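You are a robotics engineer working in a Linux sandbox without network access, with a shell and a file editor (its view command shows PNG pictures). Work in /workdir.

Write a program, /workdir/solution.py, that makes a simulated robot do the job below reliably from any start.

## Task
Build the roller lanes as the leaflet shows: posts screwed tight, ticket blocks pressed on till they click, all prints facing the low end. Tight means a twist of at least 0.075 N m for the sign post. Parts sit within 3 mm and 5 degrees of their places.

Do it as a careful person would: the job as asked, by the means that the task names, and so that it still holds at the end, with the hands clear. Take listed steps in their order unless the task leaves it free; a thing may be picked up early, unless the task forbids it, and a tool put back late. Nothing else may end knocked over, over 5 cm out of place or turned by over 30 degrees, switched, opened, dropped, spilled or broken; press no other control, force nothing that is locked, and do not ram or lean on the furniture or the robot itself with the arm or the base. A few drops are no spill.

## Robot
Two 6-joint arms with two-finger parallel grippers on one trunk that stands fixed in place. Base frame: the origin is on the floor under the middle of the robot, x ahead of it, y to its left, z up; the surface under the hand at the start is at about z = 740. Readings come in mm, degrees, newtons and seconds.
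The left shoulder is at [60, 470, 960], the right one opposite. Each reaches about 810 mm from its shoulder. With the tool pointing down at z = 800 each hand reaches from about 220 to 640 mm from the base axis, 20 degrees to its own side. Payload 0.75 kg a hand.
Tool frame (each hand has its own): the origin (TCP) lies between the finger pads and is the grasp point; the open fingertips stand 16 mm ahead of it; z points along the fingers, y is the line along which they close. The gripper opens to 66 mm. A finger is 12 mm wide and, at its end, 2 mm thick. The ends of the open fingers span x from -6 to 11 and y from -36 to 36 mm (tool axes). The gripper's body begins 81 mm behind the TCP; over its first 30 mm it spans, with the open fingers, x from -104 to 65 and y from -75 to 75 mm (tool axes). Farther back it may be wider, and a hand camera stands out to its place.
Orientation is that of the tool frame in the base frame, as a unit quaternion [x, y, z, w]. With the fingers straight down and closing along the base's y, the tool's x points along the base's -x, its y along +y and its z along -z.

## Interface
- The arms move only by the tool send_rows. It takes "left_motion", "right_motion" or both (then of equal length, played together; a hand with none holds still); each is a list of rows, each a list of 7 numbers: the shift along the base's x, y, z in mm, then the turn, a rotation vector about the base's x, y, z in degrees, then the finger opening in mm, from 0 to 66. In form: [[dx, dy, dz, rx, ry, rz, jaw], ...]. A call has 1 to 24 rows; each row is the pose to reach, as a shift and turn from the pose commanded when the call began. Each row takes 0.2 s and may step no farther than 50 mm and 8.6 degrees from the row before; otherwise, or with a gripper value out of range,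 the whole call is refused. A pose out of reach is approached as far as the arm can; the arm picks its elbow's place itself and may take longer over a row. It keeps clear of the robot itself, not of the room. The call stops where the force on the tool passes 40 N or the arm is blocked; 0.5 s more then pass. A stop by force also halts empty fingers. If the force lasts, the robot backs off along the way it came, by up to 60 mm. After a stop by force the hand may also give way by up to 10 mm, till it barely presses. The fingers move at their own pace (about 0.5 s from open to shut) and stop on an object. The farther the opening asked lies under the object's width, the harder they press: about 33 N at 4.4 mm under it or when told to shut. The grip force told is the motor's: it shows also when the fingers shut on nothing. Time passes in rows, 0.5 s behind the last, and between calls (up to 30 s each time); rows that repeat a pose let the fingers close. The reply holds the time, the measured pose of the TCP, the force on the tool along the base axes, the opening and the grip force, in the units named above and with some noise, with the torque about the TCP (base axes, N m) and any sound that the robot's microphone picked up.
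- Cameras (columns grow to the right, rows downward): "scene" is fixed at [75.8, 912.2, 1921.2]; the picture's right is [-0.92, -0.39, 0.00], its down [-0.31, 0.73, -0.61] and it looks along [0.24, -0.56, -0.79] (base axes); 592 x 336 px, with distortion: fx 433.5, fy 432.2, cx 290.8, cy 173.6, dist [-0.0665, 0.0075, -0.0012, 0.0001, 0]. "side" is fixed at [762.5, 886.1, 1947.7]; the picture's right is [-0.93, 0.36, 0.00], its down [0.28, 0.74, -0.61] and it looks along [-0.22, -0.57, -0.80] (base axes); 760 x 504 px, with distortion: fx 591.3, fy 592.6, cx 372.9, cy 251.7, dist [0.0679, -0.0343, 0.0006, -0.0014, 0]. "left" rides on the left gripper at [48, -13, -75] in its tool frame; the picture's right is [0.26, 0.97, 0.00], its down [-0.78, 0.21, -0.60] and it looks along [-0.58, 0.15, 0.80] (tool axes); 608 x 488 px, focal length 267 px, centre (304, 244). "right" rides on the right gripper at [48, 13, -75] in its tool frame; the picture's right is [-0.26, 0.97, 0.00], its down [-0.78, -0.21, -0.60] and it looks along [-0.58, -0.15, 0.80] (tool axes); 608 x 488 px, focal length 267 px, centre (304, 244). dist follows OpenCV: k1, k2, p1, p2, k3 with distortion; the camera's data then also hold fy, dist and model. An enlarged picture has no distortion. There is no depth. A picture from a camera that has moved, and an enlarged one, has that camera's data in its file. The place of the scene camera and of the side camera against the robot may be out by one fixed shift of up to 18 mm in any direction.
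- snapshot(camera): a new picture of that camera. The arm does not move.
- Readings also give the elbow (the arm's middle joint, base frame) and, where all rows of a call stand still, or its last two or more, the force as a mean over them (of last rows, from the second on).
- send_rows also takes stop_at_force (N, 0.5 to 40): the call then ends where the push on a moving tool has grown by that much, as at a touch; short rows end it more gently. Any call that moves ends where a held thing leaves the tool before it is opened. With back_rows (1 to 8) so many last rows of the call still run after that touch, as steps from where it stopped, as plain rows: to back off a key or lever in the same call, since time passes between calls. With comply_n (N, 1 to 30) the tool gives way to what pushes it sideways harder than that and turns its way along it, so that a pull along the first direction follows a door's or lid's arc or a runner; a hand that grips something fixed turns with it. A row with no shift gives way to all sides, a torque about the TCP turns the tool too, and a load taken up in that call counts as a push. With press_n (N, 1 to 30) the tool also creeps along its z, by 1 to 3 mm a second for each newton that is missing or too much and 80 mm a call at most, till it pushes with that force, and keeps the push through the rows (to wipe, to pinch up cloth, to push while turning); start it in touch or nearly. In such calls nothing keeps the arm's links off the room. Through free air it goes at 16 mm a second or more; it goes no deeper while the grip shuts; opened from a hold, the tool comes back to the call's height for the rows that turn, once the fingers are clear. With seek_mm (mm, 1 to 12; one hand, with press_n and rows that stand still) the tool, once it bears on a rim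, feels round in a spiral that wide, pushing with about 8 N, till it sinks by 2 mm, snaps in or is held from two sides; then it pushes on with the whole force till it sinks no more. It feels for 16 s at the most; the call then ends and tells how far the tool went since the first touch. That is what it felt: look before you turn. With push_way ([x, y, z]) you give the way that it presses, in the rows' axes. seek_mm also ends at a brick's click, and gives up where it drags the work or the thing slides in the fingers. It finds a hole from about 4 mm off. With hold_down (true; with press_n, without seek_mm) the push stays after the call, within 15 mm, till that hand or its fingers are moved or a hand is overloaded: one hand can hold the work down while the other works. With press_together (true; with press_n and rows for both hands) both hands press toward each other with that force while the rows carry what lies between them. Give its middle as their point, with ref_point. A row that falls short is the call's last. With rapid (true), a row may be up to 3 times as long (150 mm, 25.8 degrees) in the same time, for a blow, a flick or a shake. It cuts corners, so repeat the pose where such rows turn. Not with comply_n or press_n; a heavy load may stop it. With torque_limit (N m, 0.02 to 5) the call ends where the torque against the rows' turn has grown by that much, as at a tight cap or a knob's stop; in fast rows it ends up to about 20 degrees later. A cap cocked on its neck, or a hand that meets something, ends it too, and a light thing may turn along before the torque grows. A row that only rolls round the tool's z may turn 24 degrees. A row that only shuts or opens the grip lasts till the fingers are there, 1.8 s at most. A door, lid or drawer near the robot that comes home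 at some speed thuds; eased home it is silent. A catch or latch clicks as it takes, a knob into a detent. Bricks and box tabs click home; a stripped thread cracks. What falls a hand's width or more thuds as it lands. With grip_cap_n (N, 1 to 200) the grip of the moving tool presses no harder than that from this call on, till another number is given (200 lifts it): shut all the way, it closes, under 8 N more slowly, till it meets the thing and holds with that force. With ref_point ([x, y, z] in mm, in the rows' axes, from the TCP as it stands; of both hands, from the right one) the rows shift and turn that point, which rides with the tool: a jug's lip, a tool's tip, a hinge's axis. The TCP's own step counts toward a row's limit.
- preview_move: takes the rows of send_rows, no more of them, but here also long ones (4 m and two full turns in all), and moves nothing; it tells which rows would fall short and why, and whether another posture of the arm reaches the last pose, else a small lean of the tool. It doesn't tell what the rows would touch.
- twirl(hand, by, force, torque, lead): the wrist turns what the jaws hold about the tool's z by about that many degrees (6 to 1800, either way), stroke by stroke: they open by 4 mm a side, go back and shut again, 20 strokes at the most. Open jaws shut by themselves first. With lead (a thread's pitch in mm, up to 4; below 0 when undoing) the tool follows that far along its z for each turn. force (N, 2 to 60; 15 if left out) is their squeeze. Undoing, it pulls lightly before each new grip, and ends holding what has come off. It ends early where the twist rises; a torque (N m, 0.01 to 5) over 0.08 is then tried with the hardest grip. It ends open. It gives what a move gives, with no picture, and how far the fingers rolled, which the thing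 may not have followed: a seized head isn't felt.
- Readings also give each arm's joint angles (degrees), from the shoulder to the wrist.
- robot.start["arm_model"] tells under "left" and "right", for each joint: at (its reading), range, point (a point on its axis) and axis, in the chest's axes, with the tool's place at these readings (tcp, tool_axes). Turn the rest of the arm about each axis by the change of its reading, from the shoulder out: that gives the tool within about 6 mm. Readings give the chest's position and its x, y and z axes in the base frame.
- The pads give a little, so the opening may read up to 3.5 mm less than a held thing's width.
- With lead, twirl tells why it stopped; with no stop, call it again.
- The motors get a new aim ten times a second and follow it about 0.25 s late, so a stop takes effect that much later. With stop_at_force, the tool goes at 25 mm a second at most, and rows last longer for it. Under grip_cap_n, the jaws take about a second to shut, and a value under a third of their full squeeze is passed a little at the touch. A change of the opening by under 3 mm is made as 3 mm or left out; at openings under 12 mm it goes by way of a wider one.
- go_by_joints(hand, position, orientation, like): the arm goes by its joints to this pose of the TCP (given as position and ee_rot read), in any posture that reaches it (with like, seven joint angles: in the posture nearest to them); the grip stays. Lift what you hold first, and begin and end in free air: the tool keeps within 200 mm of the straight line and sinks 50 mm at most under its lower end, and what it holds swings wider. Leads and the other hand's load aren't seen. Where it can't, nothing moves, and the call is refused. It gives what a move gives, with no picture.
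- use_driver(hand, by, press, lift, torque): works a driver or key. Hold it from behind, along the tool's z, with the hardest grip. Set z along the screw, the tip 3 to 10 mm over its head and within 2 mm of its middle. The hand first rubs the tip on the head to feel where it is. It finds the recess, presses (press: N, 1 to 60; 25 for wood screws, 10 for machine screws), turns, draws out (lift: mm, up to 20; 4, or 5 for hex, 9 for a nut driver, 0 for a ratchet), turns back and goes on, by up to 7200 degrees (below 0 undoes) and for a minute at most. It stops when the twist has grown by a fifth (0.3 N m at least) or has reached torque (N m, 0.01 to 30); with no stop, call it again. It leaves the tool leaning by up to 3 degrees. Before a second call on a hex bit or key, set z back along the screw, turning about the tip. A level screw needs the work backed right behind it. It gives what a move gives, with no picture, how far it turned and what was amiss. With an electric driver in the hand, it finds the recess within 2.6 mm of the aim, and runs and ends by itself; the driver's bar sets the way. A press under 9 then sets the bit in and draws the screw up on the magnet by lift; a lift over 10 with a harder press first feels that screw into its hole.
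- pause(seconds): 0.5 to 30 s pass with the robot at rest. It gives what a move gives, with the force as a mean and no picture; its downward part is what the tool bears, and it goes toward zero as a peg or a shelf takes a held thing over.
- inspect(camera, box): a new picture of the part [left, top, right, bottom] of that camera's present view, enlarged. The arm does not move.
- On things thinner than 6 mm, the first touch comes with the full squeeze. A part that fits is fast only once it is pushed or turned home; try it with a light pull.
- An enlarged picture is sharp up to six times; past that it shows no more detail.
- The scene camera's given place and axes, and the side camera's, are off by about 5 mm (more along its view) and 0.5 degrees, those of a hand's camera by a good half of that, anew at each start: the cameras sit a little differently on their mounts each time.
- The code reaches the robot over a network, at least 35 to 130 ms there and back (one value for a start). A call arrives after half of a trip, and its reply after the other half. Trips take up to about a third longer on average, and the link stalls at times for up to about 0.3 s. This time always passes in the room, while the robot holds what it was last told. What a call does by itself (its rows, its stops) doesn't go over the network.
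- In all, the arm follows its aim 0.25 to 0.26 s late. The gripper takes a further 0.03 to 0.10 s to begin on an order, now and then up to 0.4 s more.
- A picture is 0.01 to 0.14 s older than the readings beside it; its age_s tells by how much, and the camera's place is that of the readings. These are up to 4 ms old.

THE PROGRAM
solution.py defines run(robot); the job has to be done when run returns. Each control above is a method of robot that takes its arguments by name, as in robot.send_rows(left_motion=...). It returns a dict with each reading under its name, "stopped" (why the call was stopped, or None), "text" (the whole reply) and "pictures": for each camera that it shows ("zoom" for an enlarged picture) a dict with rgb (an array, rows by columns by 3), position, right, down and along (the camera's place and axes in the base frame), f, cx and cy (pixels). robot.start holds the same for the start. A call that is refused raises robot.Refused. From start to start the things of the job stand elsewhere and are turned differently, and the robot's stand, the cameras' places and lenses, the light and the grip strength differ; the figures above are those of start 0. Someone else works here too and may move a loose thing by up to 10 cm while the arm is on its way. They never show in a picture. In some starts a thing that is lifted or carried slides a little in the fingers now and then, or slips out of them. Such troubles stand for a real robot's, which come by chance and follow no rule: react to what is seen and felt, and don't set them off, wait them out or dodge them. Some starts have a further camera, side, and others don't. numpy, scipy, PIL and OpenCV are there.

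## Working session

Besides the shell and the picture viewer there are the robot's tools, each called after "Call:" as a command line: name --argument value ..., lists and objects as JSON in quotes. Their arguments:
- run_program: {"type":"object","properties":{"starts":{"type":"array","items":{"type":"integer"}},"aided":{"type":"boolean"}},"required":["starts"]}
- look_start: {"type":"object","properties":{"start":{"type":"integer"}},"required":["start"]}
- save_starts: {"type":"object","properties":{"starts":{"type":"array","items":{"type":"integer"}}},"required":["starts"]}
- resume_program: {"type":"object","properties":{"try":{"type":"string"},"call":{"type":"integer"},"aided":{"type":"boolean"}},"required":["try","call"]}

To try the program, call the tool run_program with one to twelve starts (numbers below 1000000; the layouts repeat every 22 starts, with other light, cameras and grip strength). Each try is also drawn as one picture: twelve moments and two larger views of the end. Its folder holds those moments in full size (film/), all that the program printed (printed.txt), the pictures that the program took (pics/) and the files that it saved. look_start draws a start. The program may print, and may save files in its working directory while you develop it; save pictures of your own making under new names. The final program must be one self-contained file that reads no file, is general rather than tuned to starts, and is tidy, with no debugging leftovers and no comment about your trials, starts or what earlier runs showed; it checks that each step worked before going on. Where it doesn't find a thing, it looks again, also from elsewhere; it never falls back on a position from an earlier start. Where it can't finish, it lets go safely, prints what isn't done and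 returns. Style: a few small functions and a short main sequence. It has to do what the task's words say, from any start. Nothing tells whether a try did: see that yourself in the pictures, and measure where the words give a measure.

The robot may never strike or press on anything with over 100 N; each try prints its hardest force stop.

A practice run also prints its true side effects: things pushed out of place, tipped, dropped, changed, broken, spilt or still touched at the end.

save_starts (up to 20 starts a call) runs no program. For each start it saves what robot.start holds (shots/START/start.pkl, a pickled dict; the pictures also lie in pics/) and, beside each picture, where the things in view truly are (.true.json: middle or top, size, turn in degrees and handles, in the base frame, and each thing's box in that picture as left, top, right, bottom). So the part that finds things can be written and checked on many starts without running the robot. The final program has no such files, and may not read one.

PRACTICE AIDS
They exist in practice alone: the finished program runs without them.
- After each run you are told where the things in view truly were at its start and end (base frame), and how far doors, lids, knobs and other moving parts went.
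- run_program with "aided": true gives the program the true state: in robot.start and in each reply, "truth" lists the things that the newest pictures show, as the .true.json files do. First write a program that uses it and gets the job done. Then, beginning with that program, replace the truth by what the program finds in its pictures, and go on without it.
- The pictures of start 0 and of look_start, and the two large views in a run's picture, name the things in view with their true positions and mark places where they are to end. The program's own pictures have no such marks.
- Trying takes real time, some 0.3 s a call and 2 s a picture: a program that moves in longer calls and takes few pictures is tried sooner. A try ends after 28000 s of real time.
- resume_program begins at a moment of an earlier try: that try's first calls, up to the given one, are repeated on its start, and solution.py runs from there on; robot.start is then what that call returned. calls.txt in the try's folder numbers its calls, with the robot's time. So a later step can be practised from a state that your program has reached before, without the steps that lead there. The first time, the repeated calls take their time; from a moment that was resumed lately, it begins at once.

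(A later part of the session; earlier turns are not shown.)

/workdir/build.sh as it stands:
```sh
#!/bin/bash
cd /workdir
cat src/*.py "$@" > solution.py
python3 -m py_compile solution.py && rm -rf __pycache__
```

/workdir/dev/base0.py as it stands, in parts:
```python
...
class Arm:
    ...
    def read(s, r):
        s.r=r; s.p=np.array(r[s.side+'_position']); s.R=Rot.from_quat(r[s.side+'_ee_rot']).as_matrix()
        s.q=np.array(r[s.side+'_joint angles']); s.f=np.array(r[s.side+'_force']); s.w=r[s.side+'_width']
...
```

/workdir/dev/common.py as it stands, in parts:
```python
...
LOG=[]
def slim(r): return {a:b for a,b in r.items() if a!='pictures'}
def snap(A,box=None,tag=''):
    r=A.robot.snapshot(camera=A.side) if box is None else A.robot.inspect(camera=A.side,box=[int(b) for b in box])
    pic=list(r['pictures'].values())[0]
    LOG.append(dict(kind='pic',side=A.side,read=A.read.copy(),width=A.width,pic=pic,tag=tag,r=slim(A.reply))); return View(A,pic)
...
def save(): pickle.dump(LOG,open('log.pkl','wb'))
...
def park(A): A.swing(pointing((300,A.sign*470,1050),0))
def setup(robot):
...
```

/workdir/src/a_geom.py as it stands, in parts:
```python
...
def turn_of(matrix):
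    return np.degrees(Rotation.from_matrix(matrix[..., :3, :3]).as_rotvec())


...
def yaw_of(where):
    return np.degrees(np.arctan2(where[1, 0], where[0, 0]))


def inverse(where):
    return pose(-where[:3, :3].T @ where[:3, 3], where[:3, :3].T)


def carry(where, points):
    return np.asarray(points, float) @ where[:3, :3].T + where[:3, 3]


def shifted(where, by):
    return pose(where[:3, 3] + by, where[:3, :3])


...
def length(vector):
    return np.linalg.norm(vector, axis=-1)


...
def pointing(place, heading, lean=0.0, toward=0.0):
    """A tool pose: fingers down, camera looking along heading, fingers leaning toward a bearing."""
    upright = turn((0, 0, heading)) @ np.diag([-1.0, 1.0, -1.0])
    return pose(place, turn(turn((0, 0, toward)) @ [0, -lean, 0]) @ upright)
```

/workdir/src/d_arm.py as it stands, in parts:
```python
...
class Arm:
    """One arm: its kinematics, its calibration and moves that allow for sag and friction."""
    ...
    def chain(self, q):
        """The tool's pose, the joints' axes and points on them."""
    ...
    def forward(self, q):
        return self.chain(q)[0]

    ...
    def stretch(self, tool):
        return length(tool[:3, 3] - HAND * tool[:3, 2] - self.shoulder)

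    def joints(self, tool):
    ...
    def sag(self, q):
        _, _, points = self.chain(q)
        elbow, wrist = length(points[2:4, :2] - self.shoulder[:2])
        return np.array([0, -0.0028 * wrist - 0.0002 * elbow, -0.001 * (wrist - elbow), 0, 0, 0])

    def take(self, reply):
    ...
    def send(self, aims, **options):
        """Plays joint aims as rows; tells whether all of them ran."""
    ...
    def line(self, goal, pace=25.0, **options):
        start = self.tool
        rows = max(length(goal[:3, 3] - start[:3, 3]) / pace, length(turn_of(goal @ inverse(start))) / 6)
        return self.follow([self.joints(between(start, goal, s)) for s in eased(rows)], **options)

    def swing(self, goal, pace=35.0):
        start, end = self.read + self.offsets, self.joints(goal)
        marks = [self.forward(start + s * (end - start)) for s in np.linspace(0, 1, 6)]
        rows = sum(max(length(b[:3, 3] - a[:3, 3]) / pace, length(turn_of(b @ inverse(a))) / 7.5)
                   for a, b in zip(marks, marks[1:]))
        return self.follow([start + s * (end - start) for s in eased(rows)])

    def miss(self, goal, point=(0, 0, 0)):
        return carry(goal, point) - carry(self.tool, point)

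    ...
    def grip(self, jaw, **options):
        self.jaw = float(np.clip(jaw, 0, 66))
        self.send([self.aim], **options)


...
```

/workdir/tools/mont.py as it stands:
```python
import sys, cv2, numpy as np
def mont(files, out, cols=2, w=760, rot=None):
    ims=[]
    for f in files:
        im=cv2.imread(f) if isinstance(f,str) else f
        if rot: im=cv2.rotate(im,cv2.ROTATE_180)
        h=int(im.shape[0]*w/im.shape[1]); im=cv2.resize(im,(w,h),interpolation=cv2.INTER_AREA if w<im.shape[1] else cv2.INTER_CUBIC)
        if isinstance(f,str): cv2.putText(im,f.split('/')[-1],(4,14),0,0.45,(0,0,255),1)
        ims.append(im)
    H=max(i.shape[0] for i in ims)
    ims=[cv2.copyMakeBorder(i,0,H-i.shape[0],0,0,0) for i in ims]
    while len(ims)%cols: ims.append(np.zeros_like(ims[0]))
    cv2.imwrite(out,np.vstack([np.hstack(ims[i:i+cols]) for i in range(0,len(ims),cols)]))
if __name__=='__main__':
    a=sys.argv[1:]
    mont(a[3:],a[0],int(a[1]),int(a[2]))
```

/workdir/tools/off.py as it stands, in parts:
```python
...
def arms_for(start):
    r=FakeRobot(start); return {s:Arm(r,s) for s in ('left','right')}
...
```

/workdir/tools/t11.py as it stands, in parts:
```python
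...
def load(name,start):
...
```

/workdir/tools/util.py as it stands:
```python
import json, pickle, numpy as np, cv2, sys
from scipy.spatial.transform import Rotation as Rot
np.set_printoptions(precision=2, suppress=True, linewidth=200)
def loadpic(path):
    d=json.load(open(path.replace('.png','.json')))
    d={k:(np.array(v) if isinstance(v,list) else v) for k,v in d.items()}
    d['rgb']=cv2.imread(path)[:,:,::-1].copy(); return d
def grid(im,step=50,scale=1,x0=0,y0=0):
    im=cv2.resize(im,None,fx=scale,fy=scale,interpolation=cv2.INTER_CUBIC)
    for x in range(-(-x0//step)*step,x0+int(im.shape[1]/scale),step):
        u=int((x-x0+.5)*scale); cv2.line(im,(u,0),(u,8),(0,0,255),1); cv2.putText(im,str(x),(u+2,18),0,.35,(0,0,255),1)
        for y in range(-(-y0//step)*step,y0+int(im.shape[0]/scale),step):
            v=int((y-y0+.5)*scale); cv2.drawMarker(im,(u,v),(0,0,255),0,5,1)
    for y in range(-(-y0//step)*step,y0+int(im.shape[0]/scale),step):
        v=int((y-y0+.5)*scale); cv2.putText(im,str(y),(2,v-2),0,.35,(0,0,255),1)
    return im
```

View /workdir/tmp/m.png

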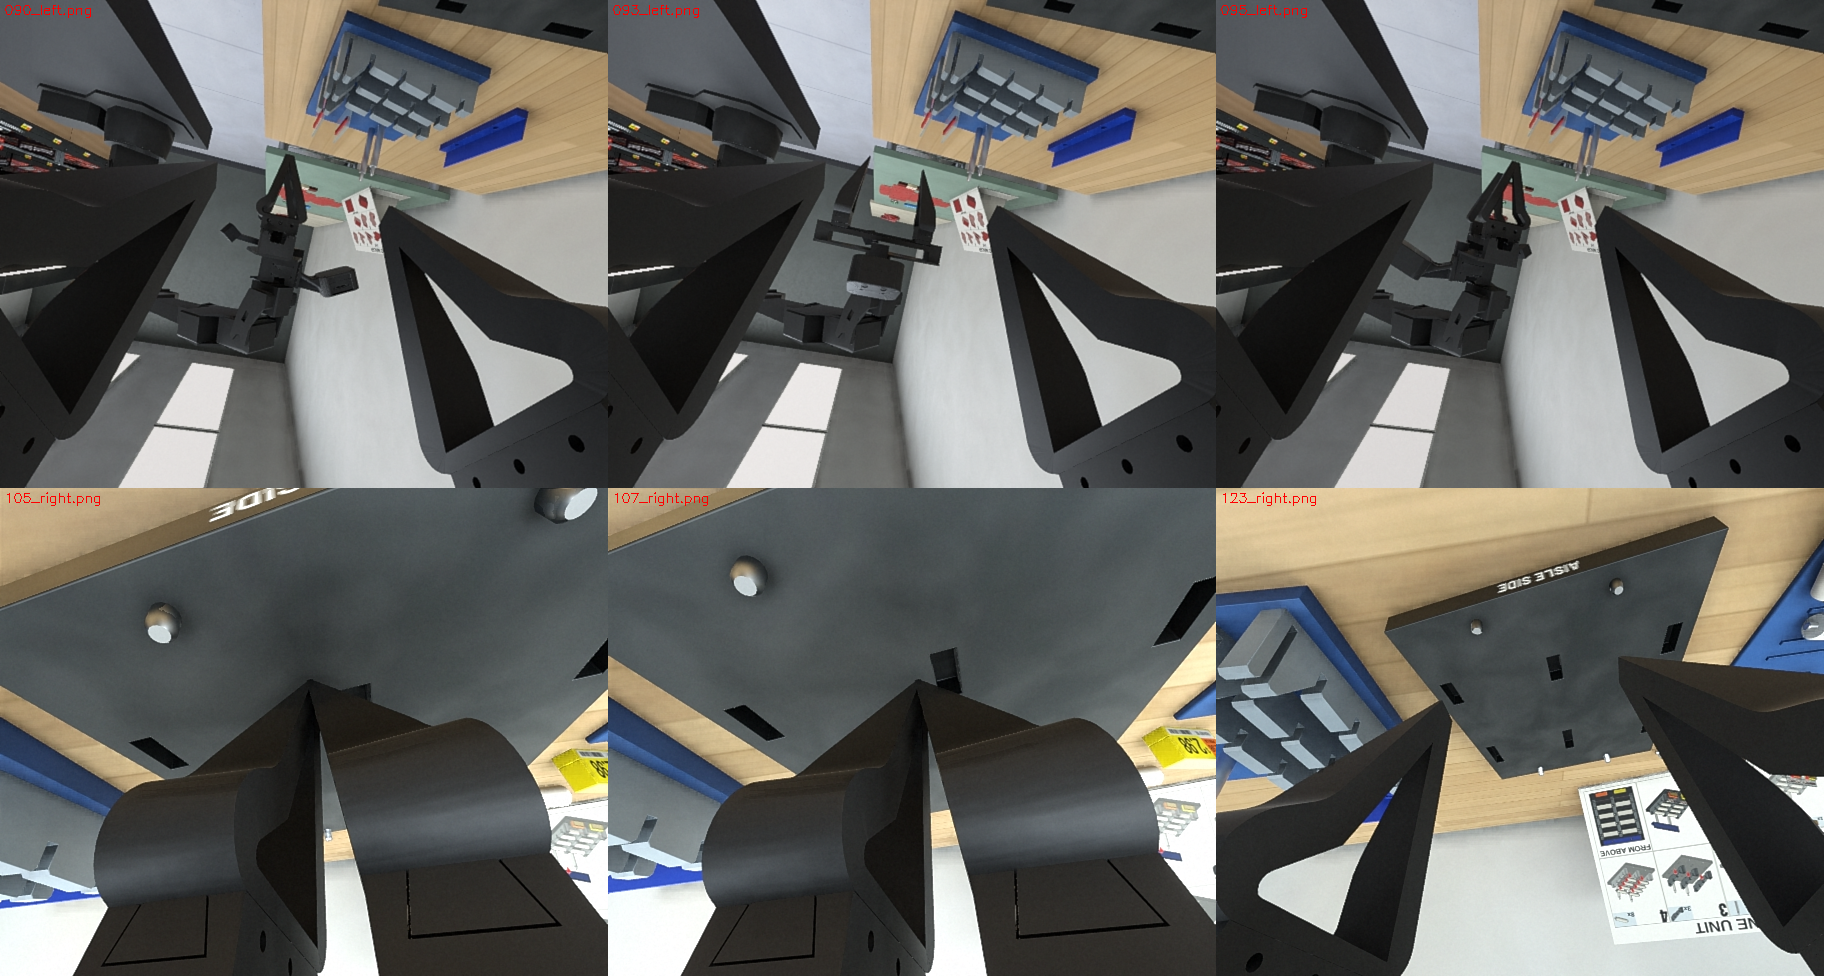

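```bash
cd /workdir && cat > dev/e3.py <<'E'
def approach(A,T,way,bias,extra=0,back=10,least=0.8,shares=(1,1,.7,.4,.15,0)):
    q=A.joints(T); d=q-A.joints(shifted(T,-back*way)); sg=np.where(d<0,-1,1); d2=sg*np.maximum(abs(d),least*np.array([.6,.6,1,1.3,1.3,1.3]))
    q=q+d*extra/back-A.offsets
    aims=[q-s*d2+A.sag(q)+bias+A.band*sg*(-1 if k<2 else 1) for k,s in enumerate(shares)]
    A.send(aims); A.slack=sg*1.0
    return q-A.read
def run(robot):
    L,R,deck=setup(robot)
    out=open('out.txt','w')
    down=np.array([0,0,-1.])
    for A,T in ((R,pointing((420,-100,900),0)),(L,pointing((500,60,860),-30,25,-40))):
        A.swing(shifted(T,[0,0,20])); bias=np.zeros(6); print(A.stretch(T),A.joints(T),file=out)
        for name,kw in dict(base={},hold=dict(shares=(1,1,.7,.4,.15,0,0,0,0)),slow=dict(shares=(1,1,*np.linspace(.9,0,14))),fast=dict(shares=(1,1,1,0,0)),far=dict(back=25,least=2.5,shares=(1,1,.7,.4,.2,.08,0))).items():
            E=[];M=[]
            for k in range(7):
                E.append(approach(A,T,down,bias,**kw)); M.append(A.miss(T))
                LOG.append(dict(kind='rep',name=name,r=slim(A.reply),read=A.read,aim=A.aim))
            print(name,np.mean(E[1:],0),np.std(E[1:],0),np.mean(M[1:],0),np.std(M[1:],0),file=out)
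        for name,amp,n in (('dither',1.0,10),('dither2',2.0,16)):
            E=[];M=[]; q=A.joints(T)-A.offsets
            for k in range(7):
                A.send([q+A.sag(q)+(A.band+.5*amp)*np.array([1,.7,-1,1,1,1])*(-1)**i*(1-i/n) for i in range(n+1)]); E.append(q-A.read); M.append(A.miss(T))
            print(name,np.mean(E[1:],0),np.std(E[1:],0),np.mean(M[1:],0),np.std(M[1:],0),file=out)
        for k in range(6):
            A.take(robot.pause(seconds=1)); print('pause',A.read,A.reply[A.side+'_joint angles'],A.reply[A.side+'_position'],file=out)
        park(A)
    A=L
    slot=carry(deck,(0,-66,0)); T=pointing(slot+[0,0,40],yaw_of(deck)+90,35,yaw_of(deck)+90); print(A.stretch(T),file=out)
    A.grip(0); A.swing(shifted(T,[0,0,60])); A.line(T); tip=(2.5,0,16)
    G=shifted(T,slot+[0,0,7]-carry(T,tip)); bias=np.zeros(6)
    for k in range(2): bias=bias+approach(A,G,down,bias)
    snap(A,tag='slot'); G=shifted(G,[0,0,-13]); A.line(G,pace=4); print('in',A.miss(G),A.force,file=out); snap(A,tag='slot')
    for k in range(10):
        G=shifted(G,-10*deck[:3,1]); A.line(G,pace=4,free=False); print('pull',A.miss(G),A.force,A.reply['stopped'],file=out)
        if A.reply['stopped']: break
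    A.line(shifted(A.tool,[3,0,80])); A.grip(66); snap(A,tag='after'); park(A)
    save()
E
./build.sh dev/common.py dev/e3.py
```

```text
(no output)
```

Call:
run_program --starts '[12]' --aided true

```text
start 12: the program ran to its end; ended at 338 s after 138 calls; force stops 0; side effects: none; picture: runs/010_start12/film.png
truly, at the start (base frame, mm): lane deck middle [579.0, 37.0, 756.0], turned -81.0 degrees; side rail middle [539.0, -160.0, 778.0], turned -93.0 degrees; side rail middle [536.0, -210.0, 778.0], turned -93.0 degrees; side rail middle [534.0, -260.0, 778.0], turned -93.0 degrees; roller middle [519.0, 287.0, 757.0], turned -99.0 degrees; roller middle [501.0, 470.0, 756.0], turned -103.0 degrees; roller middle [546.0, 402.0, 757.0], turned -90.0 degrees; roller middle [648.0, 512.0, 751.0], turned -36.0 degrees; roller middle [372.0, 363.0, 751.0], turned 134.0 degrees; roller middle [445.0, 222.0, 757.0], turned 21.0 degrees; roller middle [733.0, 235.0, 751.0], turned -93.0 degrees; roller middle [598.0, 278.0, 757.0], turned -90.0 degrees; front stop middle [444.0, -341.0, 774.0], turned -93.0 degrees; front stop middle [494.0, -343.0, 774.0], turned -93.0 degrees; header sign middle [759.0, -295.0, 765.0], turned 88.0 degrees; sign post middle [570.0, -322.0, 815.0], turned -93.0 degrees
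truly, at the end (base frame, mm): lane deck middle [579.0, 37.0, 756.0], turned -82.0 degrees; side rail middle [539.0, -160.0, 778.0], turned -93.0 degrees; side rail middle [536.0, -210.0, 778.0], turned -93.0 degrees; side rail middle [534.0, -260.0, 778.0], turned -93.0 degrees; roller middle [519.0, 287.0, 757.0], turned -99.0 degrees; roller middle [501.0, 470.0, 756.0], turned -103.0 degrees; roller middle [546.0, 402.0, 757.0], turned -90.0 degrees; roller middle [648.0, 512.0, 751.0], turned -36.0 degrees; roller middle [372.0, 363.0, 751.0], turned 134.0 degrees; roller middle [445.0, 222.0, 757.0], turned 21.0 degrees; roller middle [733.0, 235.0, 751.0], turned -93.0 degrees; roller middle [598.0, 278.0, 757.0], turned -90.0 degrees; front stop middle [444.0, -341.0, 774.0], turned -93.0 degrees; front stop middle [494.0, -343.0, 774.0], turned -93.0 degrees; header sign middle [759.0, -295.0, 765.0], turned 88.0 degrees; sign post middle [570.0, -322.0, 815.0], turned -93.0 degrees
```

```bash
cd /workdir && cat runs/010_start12/out.txt; python3 tools/mont.py tmp/m.png 3 608 $(ls runs/010_start12/pics/*.png | tail -3)
```

```text
534.8047213703335 [45.78 35.9  67.28  0.   76.82 45.78]
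base [ 0.08 -0.02 -0.24 -0.05  0.4   0.09] [0.1  0.2  0.26 0.18 0.21 0.03] [-0.61  0.21  1.36] [0.34 0.97 1.13]
hold [ 0.02  0.08 -0.32  0.01  0.36  0.02] [0.1  0.16 0.38 0.12 0.29 0.09] [-0.04  0.24  0.94] [0.67 0.76 0.88]
slow [ 0.04 -0.12  0.02  0.07  0.19  0.2 ] [0.08 0.1  0.24 0.16 0.19 0.09] [-0.86 -0.05  0.98] [0.68 0.38 0.46]
fast [ 0.21 -0.21  0.23 -0.12  0.16  0.29] [0.09 0.31 0.37 0.09 0.24 0.11] [-2.    0.01  0.75] [0.82 0.7  1.06]
far [ 0.06 -0.08  0.04  0.08  0.22  0.13] [0.04 0.21 0.37 0.04 0.29 0.15] [-1.2  -0.06  0.45] [0.55 0.5  0.97]
dither [ 0.17  0.17 -0.16 -0.09  0.22  0.15] [0.1  0.01 0.22 0.09 0.22 0.09] [-1.03  0.7  -0.7 ] [0.63 0.59 1.18]
dither2 [ 0.14  0.12 -0.06 -0.1   0.34  0.12] [0.07 0.01 0.11 0.04 0.14 0.08] [-1.36 -0.1  -0.77] [0.83 0.64 0.58]
pause [45.76 35.58 67.71 -2.22 76.8  48.2 ] [45.8, 35.6, 0.0, 67.7, -2.2, 76.8, 48.2] [424.4, -106.6, 900.8]
pause [45.76 35.58 67.71 -2.22 76.8  48.2 ] [45.8, 35.6, 0.0, 67.7, -2.2, 76.8, 48.2] [424.4, -106.6, 900.8]
pause [45.76 35.58 67.71 -2.22 76.8  48.2 ] [45.8, 35.6, 0.0, 67.7, -2.2, 76.8, 48.2] [424.4, -106.6, 900.8]
pause [45.76 35.58 67.71 -2.22 76.8  48.2 ] [45.8, 35.6, 0.0, 67.7, -2.2, 76.8, 48.2] [424.4, -106.6, 900.8]
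pause [45.76 35.58 67.71 -2.22 76.8  48.2 ] [45.8, 35.6, 0.0, 67.7, -2.2, 76.8, 48.2] [424.4, -106.6, 900.8]
pause [45.76 35.58 67.71 -2.22 76.8  48.2 ] [45.8, 35.6, 0.0, 67.7, -2.2, 76.8, 48.2] [424.4, -106.6, 900.8]
523.4541266882527 [43.46 39.96 71.69 -2.13 43.4  14.69]
base [ 0.18  0.   -0.03 -0.49  0.04  0.3 ] [0.05 0.11 0.26 0.14 0.14 0.12] [-0.45 -0.55  0.12] [0.57 0.69 0.88]
hold [ 0.06  0.19 -0.43 -0.25  0.31  0.1 ] [0.11 0.16 0.24 0.17 0.19 0.16] [ 0.65 -0.56  0.26] [0.9  0.63 0.8 ]
slow [ 0.1   0.04 -0.11 -0.39 -0.    0.21] [0.08 0.08 0.2  0.21 0.19 0.15] [ 0.31 -0.4   0.27] [0.55 0.67 0.81]
fast [ 0.04 -0.03  0.11 -0.43 -0.04  0.38] [0.1  0.22 0.29 0.11 0.14 0.13] [ 0.15  0.72 -0.32] [0.79 1.06 0.89]
far [ 0.1   0.15 -0.2  -0.41  0.07  0.34] [0.06 0.12 0.21 0.08 0.23 0.08] [ 0.34 -0.47 -0.36] [0.34 0.54 0.3 ]
dither [ 0.06  0.09  0.13 -0.16 -0.06  0.3 ] [0.07 0.01 0.26 0.15 0.22 0.09] [-0.59  0.27 -1.67] [0.59 0.88 1.35]
dither2 [ 0.07  0.08 -0.17 -0.2   0.08  0.33] [0.08 0.02 0.16 0.07 0.16 0.07] [ 0.19 -0.51  0.18] [0.52 1.09 0.94]
pause [43.81 39.63 71.67 -1.08 41.77 13.31] [43.8, 39.6, 0.0, 71.7, -1.1, 41.8, 13.3] [499.9, 51.4, 866.0]
pause [43.81 39.63 71.67 -1.08 41.77 13.31] [43.8, 39.6, 0.0, 71.7, -1.1, 41.8, 13.3] [499.9, 51.4, 866.0]
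pause [43.81 39.63 71.67 -1.08 41.77 13.31] [43.8, 39.6, 0.0, 71.7, -1.1, 41.8, 13.3] [499.9, 51.4, 866.0]
pause [43.81 39.63 71.67 -1.08 41.77 13.31] [43.8, 39.6, 0.0, 71.7, -1.1, 41.8, 13.3] [499.9, 51.4, 866.0]
pause [43.81 39.63 71.67 -1.08 41.77 13.31] [43.8, 39.6, 0.0, 71.7, -1.1, 41.8, 13.3] [499.9, 51.4, 866.0]
pause [43.81 39.63 71.67 -1.08 41.77 13.31] [43.8, 39.6, 0.0, 71.7, -1.1, 41.8, 13.3] [499.9, 51.4, 866.0]
567.9943845245568
in [-0.48 -1.23 -1.56] [-0.6 -0.7  3. ]
pull [-7.27 -2.55 -2.64] [ 14.  -13.9  -3.8] None
pull [-12.27  -6.26  -6.48] [14.4 -8.1 -2. ] None
pull [-9.36 -4.84 -9.3 ] [ 5.2 -1.7  2.7] None
pull [-8.64 -3.66 -9.33] [3.5 1.3 4.7] None
pull [-8.82 -1.35 -9.48] [ 7.5 -4.9  2.1] None
pull [-8.9  -1.03 -9.45] [ 7.6 -7.8  1. ] None
pull [-8.77 -1.11 -9.41] [  8.1 -10.1   4.3] None
pull [-1.25  0.78 -4.42] [ 4.4 -8.4 -2.4] None
pull [-2.12 -0.95 -0.14] [ 4.8 -9.6 -2.9] None
pull [-0.15 -1.27  5.41] [  5.9 -11.6  -6.7] None
```

View /workdir/tmp/m.png

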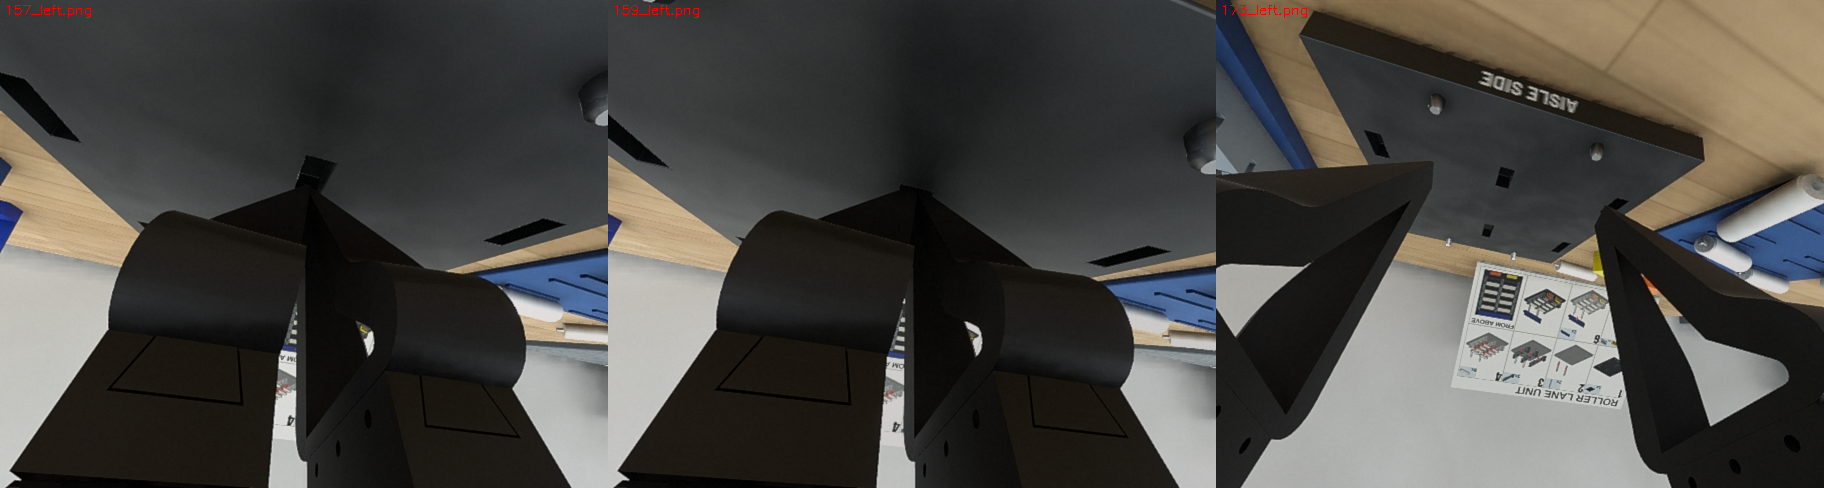

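```bash
cd /workdir && cat >> dev/common.py <<'E'
_take=Arm.take
def take(self,reply):
    _take(self,reply)
    if hasattr(self,'aim'): LOG.append(dict(kind='take',side=self.side,aim=self.aim.copy(),read=self.read.copy(),r=slim(reply),tag=getattr(self,'tag','')))
Arm.take=take
down=np.array([0,0,-1.])
def approach(A,T,way=down,within=.6,point=(0,0,0),back=10,least=0.8,tries=8,shares=(1,1,.7,.4,.15,0)):
    q=A.joints(T); d=q-A.joints(shifted(T,-back*way)); sg=np.where(d<0,-1,1); d2=sg*np.maximum(abs(d),least*np.array([.6,.6,1,1.3,1.3,1.3]))
    q=q-A.offsets; bias=np.zeros(6)
    for n in range(tries):
        A.send([q-s*d2+A.sag(q)+bias+A.band*sg*(-1 if k<2 else 1) for k,s in enumerate(shares)]); A.slack=sg*1.0
        m=A.miss(T,point); bias=bias+(q-A.read)/(n+1.5)
        if length(m-(m@way)*way)<within*(1+.1*n) and abs(m@way)<1.5: break
    return m
E
cat > dev/e4.py <<'E'
def run(robot):
    L,R,deck=setup(robot)
    out=open('out.txt','w')
    A=L
    pin=carry(deck,(-48,-127,0)); T=pointing(pin+[0,0,19],yaw_of(deck),12,-45); print(A.stretch(T),A.joints(T),file=out)
    T=shifted(T,pin+[0,0,4]-carry(T,(2.5,0,16)))
    A.grip(30); A.swing(shifted(T,[0,0,60])); approach(A,shifted(T,[0,0,14])); snap(A); approach(A,T); snap(A)
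    A.grip(0); A.grip(0); print(A.width,A.reply['left_grasp_force'],file=out); snap(A)
    A.tag='pull'; G=T=A.tool; load=A.aim-A.read
    for k in range(45):
        q=A.joints(G)-A.offsets; load=load+.5*(q-A.read)
        G=shifted(G,-3*deck[:3,1]); q2=A.joints(G)-A.offsets
        A.send([(q+q2)/2+load,q2+load]); print('pull',A.miss(G),A.force,A.aim-A.read,A.width,A.reply['stopped'],file=out)
        if A.reply['stopped'] or length(A.miss(G))>25: break
    snap(A); A.tag=''
    A.send([A.read+A.sag(A.read)]*2); A.slack*=0; A.grip(40)
    A.line(shifted(A.tool,[0,0,80])); A.grip(66); snap(A,tag='after'); park(A)
    save()
E
./build.sh dev/common.py dev/e4.py
```

```text
(no output)
```

Call:
run_program --starts '[12]' --aided true

```text
start 12: the program ran to its end; ended at 82 s after 70 calls; force stops 0; side effects: none; picture: runs/011_start12/film.png
truly, at the start (base frame, mm): lane deck middle [579.0, 37.0, 756.0], turned -81.0 degrees; side rail middle [539.0, -160.0, 778.0], turned -93.0 degrees; side rail middle [536.0, -210.0, 778.0], turned -93.0 degrees; side rail middle [534.0, -260.0, 778.0], turned -93.0 degrees; roller middle [519.0, 287.0, 757.0], turned -99.0 degrees; roller middle [501.0, 470.0, 756.0], turned -103.0 degrees; roller middle [546.0, 402.0, 757.0], turned -90.0 degrees; roller middle [648.0, 512.0, 751.0], turned -36.0 degrees; roller middle [372.0, 363.0, 751.0], turned 134.0 degrees; roller middle [445.0, 222.0, 757.0], turned 21.0 degrees; roller middle [733.0, 235.0, 751.0], turned -93.0 degrees; roller middle [598.0, 278.0, 757.0], turned -90.0 degrees; front stop middle [444.0, -341.0, 774.0], turned -93.0 degrees; front stop middle [494.0, -343.0, 774.0], turned -93.0 degrees; header sign middle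 [759.0, -295.0, 765.0], turned 88.0 degrees; sign post middle [570.0, -322.0, 815.0], turned -93.0 degrees
truly, at the end (base frame, mm): lane deck middle [448.0, 37.0, 756.0], turned -73.0 degrees; side rail middle [539.0, -160.0, 778.0], turned -93.0 degrees; side rail middle [536.0, -210.0, 778.0], turned -93.0 degrees; side rail middle [534.0, -260.0, 778.0], turned -93.0 degrees; roller middle [519.0, 287.0, 757.0], turned -99.0 degrees; roller middle [501.0, 470.0, 756.0], turned -103.0 degrees; roller middle [546.0, 402.0, 757.0], turned -90.0 degrees; roller middle [648.0, 512.0, 751.0], turned -36.0 degrees; roller middle [372.0, 363.0, 751.0], turned 134.0 degrees; roller middle [445.0, 222.0, 757.0], turned 21.0 degrees; roller middle [733.0, 235.0, 751.0], turned -93.0 degrees; roller middle [598.0, 278.0, 757.0], turned -90.0 degrees; front stop middle [444.0, -341.0, 774.0], turned -93.0 degrees; front stop middle [494.0, -343.0, 774.0], turned -93.0 degrees; header sign middle [759.0, -295.0, 765.0], turned 88.0 degrees; sign post middle [570.0, -322.0, 815.0], turned -93.0 degrees
```

```bash
cd /workdir && cat runs/011_start12/out.txt; python3 tools/mont.py tmp/m.png 3 608 $(ls runs/011_start12/pics/*.png | tail -5)
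```

```text
513.398088730497 [ 46.15  45.67  75.37  -0.33  46.96 -34.62]
7.7 33.1
pull [-3.05 -0.47  0.07] [ 6.8 -4.9  9.3] [ 0.27 -0.51  0.25  0.08  0.21  0.01] 7.7 None
pull [-5.79 -0.96  0.02] [13.6 -8.4  6.5] [ 0.65 -0.63  0.4   0.06  0.77  0.12] 7.7 None
pull [-8.51 -1.35 -0.02] [ 20.3 -13.7   2.3] [ 0.99 -0.96  0.98  0.63  0.96 -0.11] 7.7 None
pull [-7.74 -3.6   0.05] [ 21.  -13.8   1.5] [ 1.42 -0.96  0.94  0.82  1.1   0.09] 7.7 None
pull [-5.86 -5.21  0.07] [ 23.5 -10.6   3.4] [ 1.7  -0.8   0.62  1.27  1.18 -0.29] 7.7 None
pull [-7.49 -5.51  0.04] [22.9 -9.3  2.2] [ 2.17 -0.94  0.89  1.61  1.09 -0.21] 7.7 None
pull [-3.1  -5.51  0.2 ] [22.8 -6.   3.6] [ 2.28 -0.59  0.16  1.78  1.37 -0.29] 7.7 None
pull [ 0.5  -3.1   0.98] [12.2  2.9  1.7] [ 2.29 -0.7   0.27  1.2   0.79 -0.11] 8.0 None
pull [-2.28 -3.43  1.06] [18.9 -0.8  6.9] [ 2.52 -0.96  0.71  1.57  0.3  -0.29] 7.7 None
pull [-5.13 -3.9   1.14] [23.1 -2.2  5.9] [ 2.97 -1.07  0.76  1.68  0.61 -0.07] 7.8 None
pull [ 1.59 -0.94  2.2 ] [18.4 -1.2  5.4] [ 2.54 -1.05  0.36  1.79  0.73 -0.34] 8.0 None
pull [-1.43 -1.28  2.2 ] [19.9 -0.9  3.7] [ 2.75 -1.37  0.78  1.89  0.51 -0.27] 7.8 None
pull [3.16 0.92 2.42] [17.7 -1.9  3.2] [ 2.34 -1.44  0.65  1.81  0.42 -0.21] 8.0 None
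pull [0.41 0.4  2.39] [21.3 -7.   0.9] [ 2.47 -1.5   0.44  1.7   1.09  0.18] 7.8 None
pull [3.67 1.8  2.15] [19.6 -6.   0.8] [ 2.13 -1.55  0.33  1.47  1.05 -0.23] 7.8 None
pull [3.9  1.55 2.07] [19.7 -8.5  0.4] [ 1.99 -1.6   0.24  1.15  1.05 -0.05] 8.0 None
pull [0.95 1.09 2.07] [21.4 -8.7 -1.2] [ 2.14 -1.9   0.61  0.83  0.89  0.29] 7.8 None
pull [2.7  0.6  2.15] [19.7 -8.3 -1.8] [ 1.92 -1.9   0.38  0.92  0.94 -0.14] 8.0 None
pull [ 1.6  -0.25  2.26] [18.5 -7.9 -3.8] [ 1.93 -2.08  0.5   0.93  0.71  0.03] 8.0 None
pull [ 0.49 -0.34  2.07] [17.9 -7.6 -3.2] [ 1.98 -2.31  0.79  0.88  0.37  0.23] 8.0 None
pull [ 1.07 -0.59  2.15] [19.  -8.6 -2.9] [ 1.95 -2.43  0.79  0.81  0.24  0.26] 7.8 None
pull [ 2.18 -0.77  1.92] [19.2 -9.2 -3.8] [ 1.72 -2.39  0.54  1.26  0.27 -0.47] 8.0 None
pull [ 0.18 -1.29  1.93] [18.  -7.1 -2.3] [ 1.82 -2.41  0.32  1.45  0.66 -0.41] 8.0 None
pull [-1.09 -1.41  1.94] [17.1 -7.  -3.6] [ 2.03 -2.56  0.38  1.23  0.72  0.07] 8.0 None
pull [2.41 0.81 1.89] [16.1 -6.4 -3.9] [ 1.73 -2.67  0.43  0.97  0.57  0.03] 8.2 None
pull [2.31 0.56 1.77] [17.2 -9.2 -6.3] [ 1.65 -2.76  0.45  0.83  0.47  0.12] 8.0 None
pull [ 2.55 -0.31  1.74] [17.8 -8.9 -6.3] [ 1.62 -2.79  0.36  0.59  0.3   0.32] 8.0 None
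pull [ 1.63 -0.68  1.67] [16.5 -8.3 -6. ] [ 1.63 -2.74  0.03  0.57  0.71  0.28] 8.0 None
pull [ 0.29 -0.88  1.55] [15.4 -6.  -7.9] [ 1.74 -2.84  0.08  0.48  0.67  0.36] 8.0 None
pull [ 0.69 -0.73  1.63] [16.4 -8.2 -6.5] [ 1.56 -2.98  0.17  1.03  0.43 -0.38] 8.0 None
pull [-0.29 -0.66  1.51] [14.8 -5.1 -7. ] [ 1.58 -3.17  0.41  1.24  0.18 -0.58] 8.0 None
pull [ 1.48 -0.49  1.54] [14.6 -5.7 -6.5] [ 1.45 -2.99 -0.17  1.25  0.85 -0.5 ] 8.0 None
pull [1.79 0.07 1.33] [13.3 -6.  -7. ] [ 1.41 -3.08 -0.1   0.93  0.7  -0.27] 8.0 None
pull [0.91 0.47 1.23] [13.3 -6.7 -8.6] [ 1.41 -3.26  0.14  0.79  0.51 -0.08] 8.0 None
pull [ 0.56 -0.18  1.37] [15.5 -8.7 -8.7] [ 1.48 -3.39  0.26  0.56  0.28  0.2 ] 8.0 None
pull [ 0.32 -0.12  1.2 ] [13.4 -8.2 -8.2] [ 1.45 -3.44  0.22  0.65  0.39  0.13] 8.0 None
pull [ 0.18 -0.36  1.05] [16.  -9.8 -9.1] [ 1.42 -3.44  0.11  0.85  0.53 -0.07] 8.0 None
pull [ 1.35 -0.44  0.97] [ 14.8  -8.6 -10.1] [ 1.3  -3.42 -0.03  0.92  0.52 -0.18] 7.8 None
pull [1.31 0.22 0.93] [ 13.9  -9.1 -10.3] [ 1.21 -3.52  0.07  0.89  0.42 -0.31] 7.8 None
pull [ 0.46 -0.9   0.95] [ 14.8  -9.6 -10.6] [ 1.32 -3.51 -0.04  0.78  0.42 -0.06] 7.8 None
pull [ 0.41 -0.87  0.6 ] [ 14.2  -9.2 -11.5] [ 1.34 -3.51 -0.05  0.71  0.3  -0.04] 7.8 None
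pull [1.22 0.71 0.62] [ 13.   -6.7 -11.7] [ 1.19 -3.67  0.2   0.63  0.08 -0.02] 7.8 None
pull [ 0.14 -0.14  0.64] [ 14.4  -9.4 -11.8] [ 1.26 -3.76  0.35  0.61 -0.17  0.04] 7.8 None
pull [-1.07 -0.55  0.62] [ 14.3  -9.2 -10.7] [ 1.34 -3.74  0.18  0.92  0.19 -0.43] 7.8 None
pull [ 0.91 -0.93  0.41] [ 14.1  -8.4 -11.3] [ 1.33 -3.55 -0.21  0.52  0.43  0.1 ] 7.8 None
```

View /workdir/tmp/m.png

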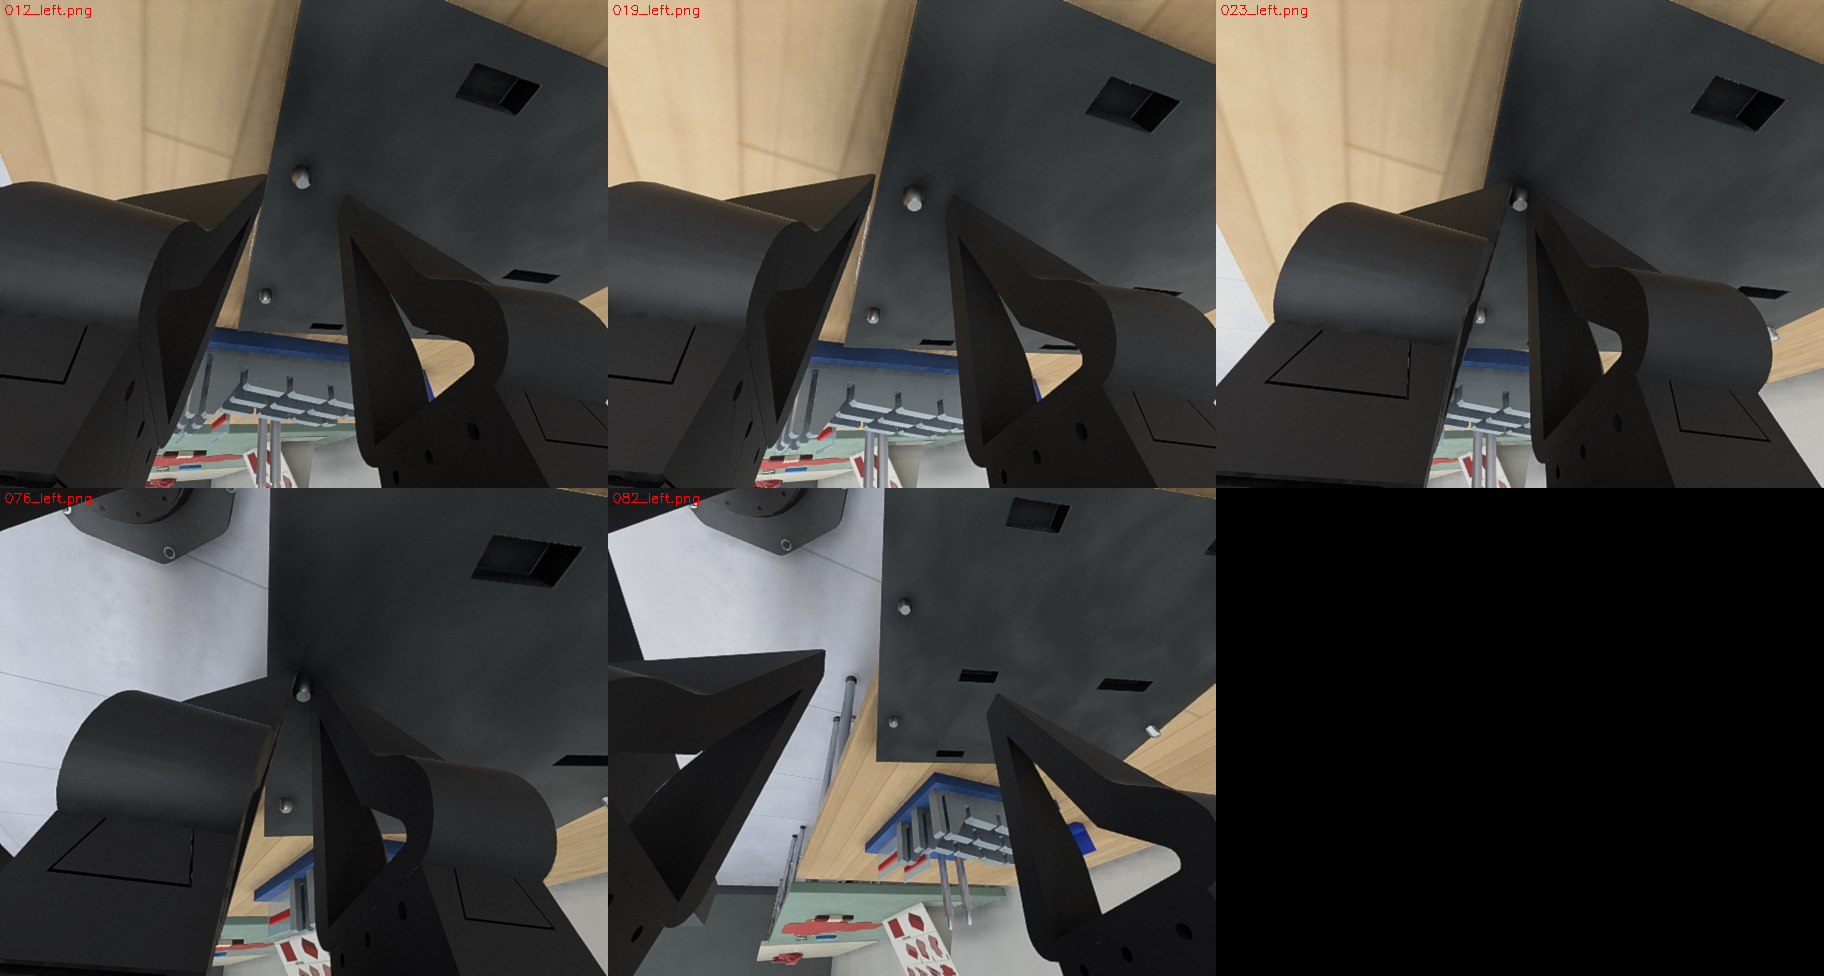

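```bash
cd /workdir && cat > tools/t12.py <<'E'
from off import *
A=arms_for(12)['left']
L=[e for e in pickle.load(open(sys.argv[1],'rb')) if e['kind']=='take' and e['side']=='left']
X=[];T=[]
for e in L:
    tool,axes,pts=A.chain(e['read']); F=np.array(e['r']['left_force']); M=np.array(e['r']['left_torque'])
    tau=np.cross(axes,tool[:3,3]-pts)@F/1000+axes@M
    X.append(e['aim']-e['read']-A.sag(e['read'])); T.append(tau)
X=np.array(X);T=np.array(T)
for j in range(6):
    p=np.polyfit(T[:,j],X[:,j],1); p2=np.polyfit(X[:,j],T[:,j],1); print(j+1,'deg per Nm',p,1/p2[0],'res',np.std(X[:,j]-np.polyval(p,T[:,j])),'range',T[:,j].min(),T[:,j].max())
print(np.c_[X,T][::4])
E
python3 tools/t12.py runs/011_start12/log.pkl
```

```text
1 deg per Nm [-0.37 -0.08] -0.38018908611617164 res 0.17266647978938005 range -8.6991524113131 0.6969526268943262
2 deg per Nm [-0.34 -0.87] -0.5861746033462496 res 0.8069046262435637 range -6.403632512100728 3.411192150647459
3 deg per Nm [-0.14 -0.16] -0.1999248080219716 res 0.23891167898183593 range -9.314108577636665 3.172806903856804
4 deg per Nm [-0.83 -0.02] -0.9639619883885745 res 0.22097027263430213 range -2.248622998535465 0.1930353459759816
5 deg per Nm [-0.17  0.14] -0.3647000813770207 res 0.2517712632659012 range -4.911740061606671 2.3065914758356243
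6 deg per Nm [ 0.25 -0.1 ] 140.83383305588546 res 0.25860029518815886 range -0.1015998760060444 0.09828347320093878
[[-0.39 -1.59 -0.32  0.22  0.7  -0.4  -0.07 -0.08 -2.42  0.   -1.69  0.02]
 [ 0.16  1.15 -0.38 -0.41  0.22  0.39 -0.41 -0.49  0.69 -0.06  0.64  0.02]
 [-0.18  1.08  0.42  0.01 -0.05 -0.38 -0.29 -1.62 -1.36 -0.06 -0.37  0.01]
 [-0.02  1.23  0.04  0.16  0.31 -0.32 -1.   -3.27 -2.44 -0.4  -0.65 -0.1 ]
 [ 0.99  0.52  1.23  0.63  0.96 -0.11 -3.04 -5.39 -8.9  -0.75 -4.59  0.01]
 [ 2.28  0.86  0.41  1.78  1.37 -0.29 -7.06 -5.4  -8.05 -1.96 -3.89 -0.05]
 [ 2.54  0.38  0.61  1.79  0.73 -0.34 -7.16 -5.18 -6.19 -1.98 -2.66 -0.06]
 [ 2.13 -0.13  0.58  1.47  1.05 -0.23 -6.15 -3.45 -6.41 -1.63 -3.27 -0.03]
 [ 1.93 -0.68  0.74  0.93  0.71  0.03 -5.18 -1.23 -5.48 -1.26 -3.27  0.05]
 [ 1.82 -1.03  0.56  1.45  0.66 -0.41 -5.28 -1.58 -5.31 -1.34 -2.84 -0.  ]
 [ 1.62 -1.43  0.6   0.59  0.3   0.32 -4.83  0.23 -4.71 -1.2  -2.94  0.02]
 [ 1.58 -1.81  0.64  1.24  0.18 -0.58 -4.75  1.23 -2.89 -1.19 -2.14 -0.  ]
 [ 1.48 -2.05  0.49  0.56  0.28  0.2  -4.18  1.69 -3.48 -1.06 -2.49  0.01]
 [ 1.21 -2.19  0.3   0.89  0.42 -0.31 -3.55  2.67 -2.75 -0.89 -2.18  0.02]
 [ 1.26 -2.45  0.58  0.61 -0.17  0.04 -3.7   3.34 -2.49 -0.98 -2.16 -0.07]
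 [-0.03  0.03 -0.14 -0.08  0.23 -0.38  0.11 -0.67 -0.95 -0.06 -0.3  -0.06]]
```

```bash
cd /workdir && cat > tools/t13.py <<'E'
from off import *
AA=arms_for(12)
L=[e for e in pickle.load(open('runs/010_start12/log.pkl','rb')) if e['kind']=='rep']
for side,rows in (('right',L[:35]),('left',L[35:])):
  A=AA[side]; X=[];T=[]
  for e in rows:
    tool,axes,pts=A.chain(e['read']); F=np.array(e['r'][side+'_force']); M=np.array(e['r'][side+'_torque'])
    tau=np.cross(axes,tool[:3,3]-pts)@F/1000+axes@M
    a=A.forward(e['aim']); X.append(e['aim']-e['read']); T.append(tau)
    if side=='right' and e['name'] in('base','hold'): print(e['name'],X[-1],tau,a[:3,3]-tool[:3,3],turn_of(a@inverse(tool)))
  X=np.array(X);T=np.array(T); print(X.std(0),T.std(0),[np.corrcoef(X[:,j],T[:,j])[0,1].round(2) for j in range(6)])
  print(np.corrcoef(X.T).round(1))
E
python3 tools/t13.py; sed -n 30,36p runs/010_start12/calls.txt | cut -c1-600
```

```text
base [ 0.21 -0.38  0.19  0.25  0.05  0.27] [-0.32 -1.41 -1.6  -0.24 -0.59 -0.06] [-2.44  1.47  2.44] [ 0.28  0.07 -0.11]
base [ 0.17 -0.56  0.32  0.34 -0.14  0.28] [-0.28 -1.68 -1.8  -0.24 -0.59  0.01] [-2.24  1.6   3.36] [ 0.51 -0.04 -0.18]
base [ 0.17 -0.38 -0.05 -0.05  0.39  0.27] [-0.55 -2.39 -1.99 -0.3  -0.4   0.02] [-1.5   0.45  3.64] [ 0.   -0.07 -0.1 ]
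base [ 0.17 -0.44  0.04  0.35  0.11  0.35] [-0.41 -2.18 -1.88 -0.23 -0.4   0.  ] [-1.98  1.79  3.69] [ 0.45  0.03 -0.27]
base [ 0.31 -0.7   0.06  0.06  0.18  0.27] [ 0.2  -1.61 -1.87 -0.   -0.68  0.01] [-2.23  1.98  6.04] [ 0.38 -0.29  0.02]
base [ 0.3  -0.29 -0.44  0.05  0.49  0.27] [-0.14 -1.18 -0.35 -0.14  0.25  0.  ] [-1.56  2.47  4.83] [ 0.21 -0.14 -0.  ]
base [ 0.45 -0.07 -0.38 -0.13  0.06  0.26] [-0.15 -1.84 -1.71 -0.14 -0.44 -0.04] [-1.39  3.7   2.56] [ 0.2  -0.37  0.21]
hold [ 0.26 -0.45  0.05  0.38 -0.03  0.38] [ 0.01 -1.06 -1.11 -0.12 -0.29 -0.06] [-2.36  2.8   3.76] [ 0.58 -0.04 -0.2 ]
hold [ 0.08 -0.4  -0.1   0.25 -0.05  0.19] [ 0.19 -1.26 -0.47 -0.02  0.37 -0.05] [-0.41  1.82  4.04] [ 0.56 -0.21 -0.16]
hold [ 0.2  -0.15 -0.46  0.04  0.36  0.25] [ 0.08 -1.1  -0.11 -0.05  0.4   0.  ] [-0.62  2.13  3.67] [ 0.21 -0.15 -0.07]
hold [ 0.18 -0.4   0.15  0.26 -0.02  0.26] [ 0.   -2.1  -1.68 -0.14 -0.28 -0.05] [-1.96  1.59  2.83] [ 0.37 -0.02 -0.14]
hold [ 0.1  -0.31  0.13  0.17 -0.11  0.07] [-0.34 -1.65 -1.52 -0.21 -0.36  0.  ] [-0.98  1.05  2.11] [ 0.32 -0.08 -0.  ]
hold [ 0.24 -0.55  0.16  0.26 -0.02  0.17] [-0.09 -1.85 -1.88 -0.1  -0.59 -0.03] [-2.26  2.03  4.07] [ 0.47 -0.11  0.01]
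hold [ 0.4  -0.06 -0.84 -0.04  0.69  0.37] [ 0.46 -0.6   0.3   0.13  0.58  0.01] [-1.29  3.54  4.84] [ 0.13 -0.19  0.01]
[0.1  0.21 0.36 0.15 0.25 0.13] [0.25 0.42 0.58 0.1  0.31 0.03] [np.float64(0.12), np.float64(0.14), np.float64(-0.48), np.float64(-0.19), np.float64(0.31), np.float64(-0.09)]
[[ 1.  -0.2  0.1 -0.6  0.   0.6]
 [-0.2  1.  -0.9 -0.1  0.6 -0.6]
 [ 0.1 -0.9  1.   0.2 -0.9  0.4]
 [-0.6 -0.1  0.2  1.  -0.3 -0.3]
 [ 0.   0.6 -0.9 -0.3  1.  -0.2]
 [ 0.6 -0.6  0.4 -0.3 -0.2  1. ]]
[0.09 0.19 0.32 0.16 0.22 0.16] [0.3  0.44 0.59 0.07 0.28 0.02] [np.float64(0.03), np.float64(-0.2), np.float64(-0.06), np.float64(0.04), np.float64(-0.05), np.float64(-0.01)]
[[ 1.  -0.2  0.2 -0.5 -0.1  0.6]
 [-0.2  1.  -0.9  0.4  0.6 -0.5]
 [ 0.2 -0.9  1.  -0.4 -0.8  0.5]
 [-0.5  0.4 -0.4  1.   0.4 -0.8]
 [-0.1  0.6 -0.8  0.4  1.  -0.5]
 [ 0.6 -0.5  0.5 -0.8 -0.5  1. ]]
30 74.3 s send_rows
31 75.9 s send_rows
32 78.1 s send_rows
33 80.2 s send_rows
34 82.4 s send_rows
35 84.6 s send_rows
36 86.8 s send_rows
```

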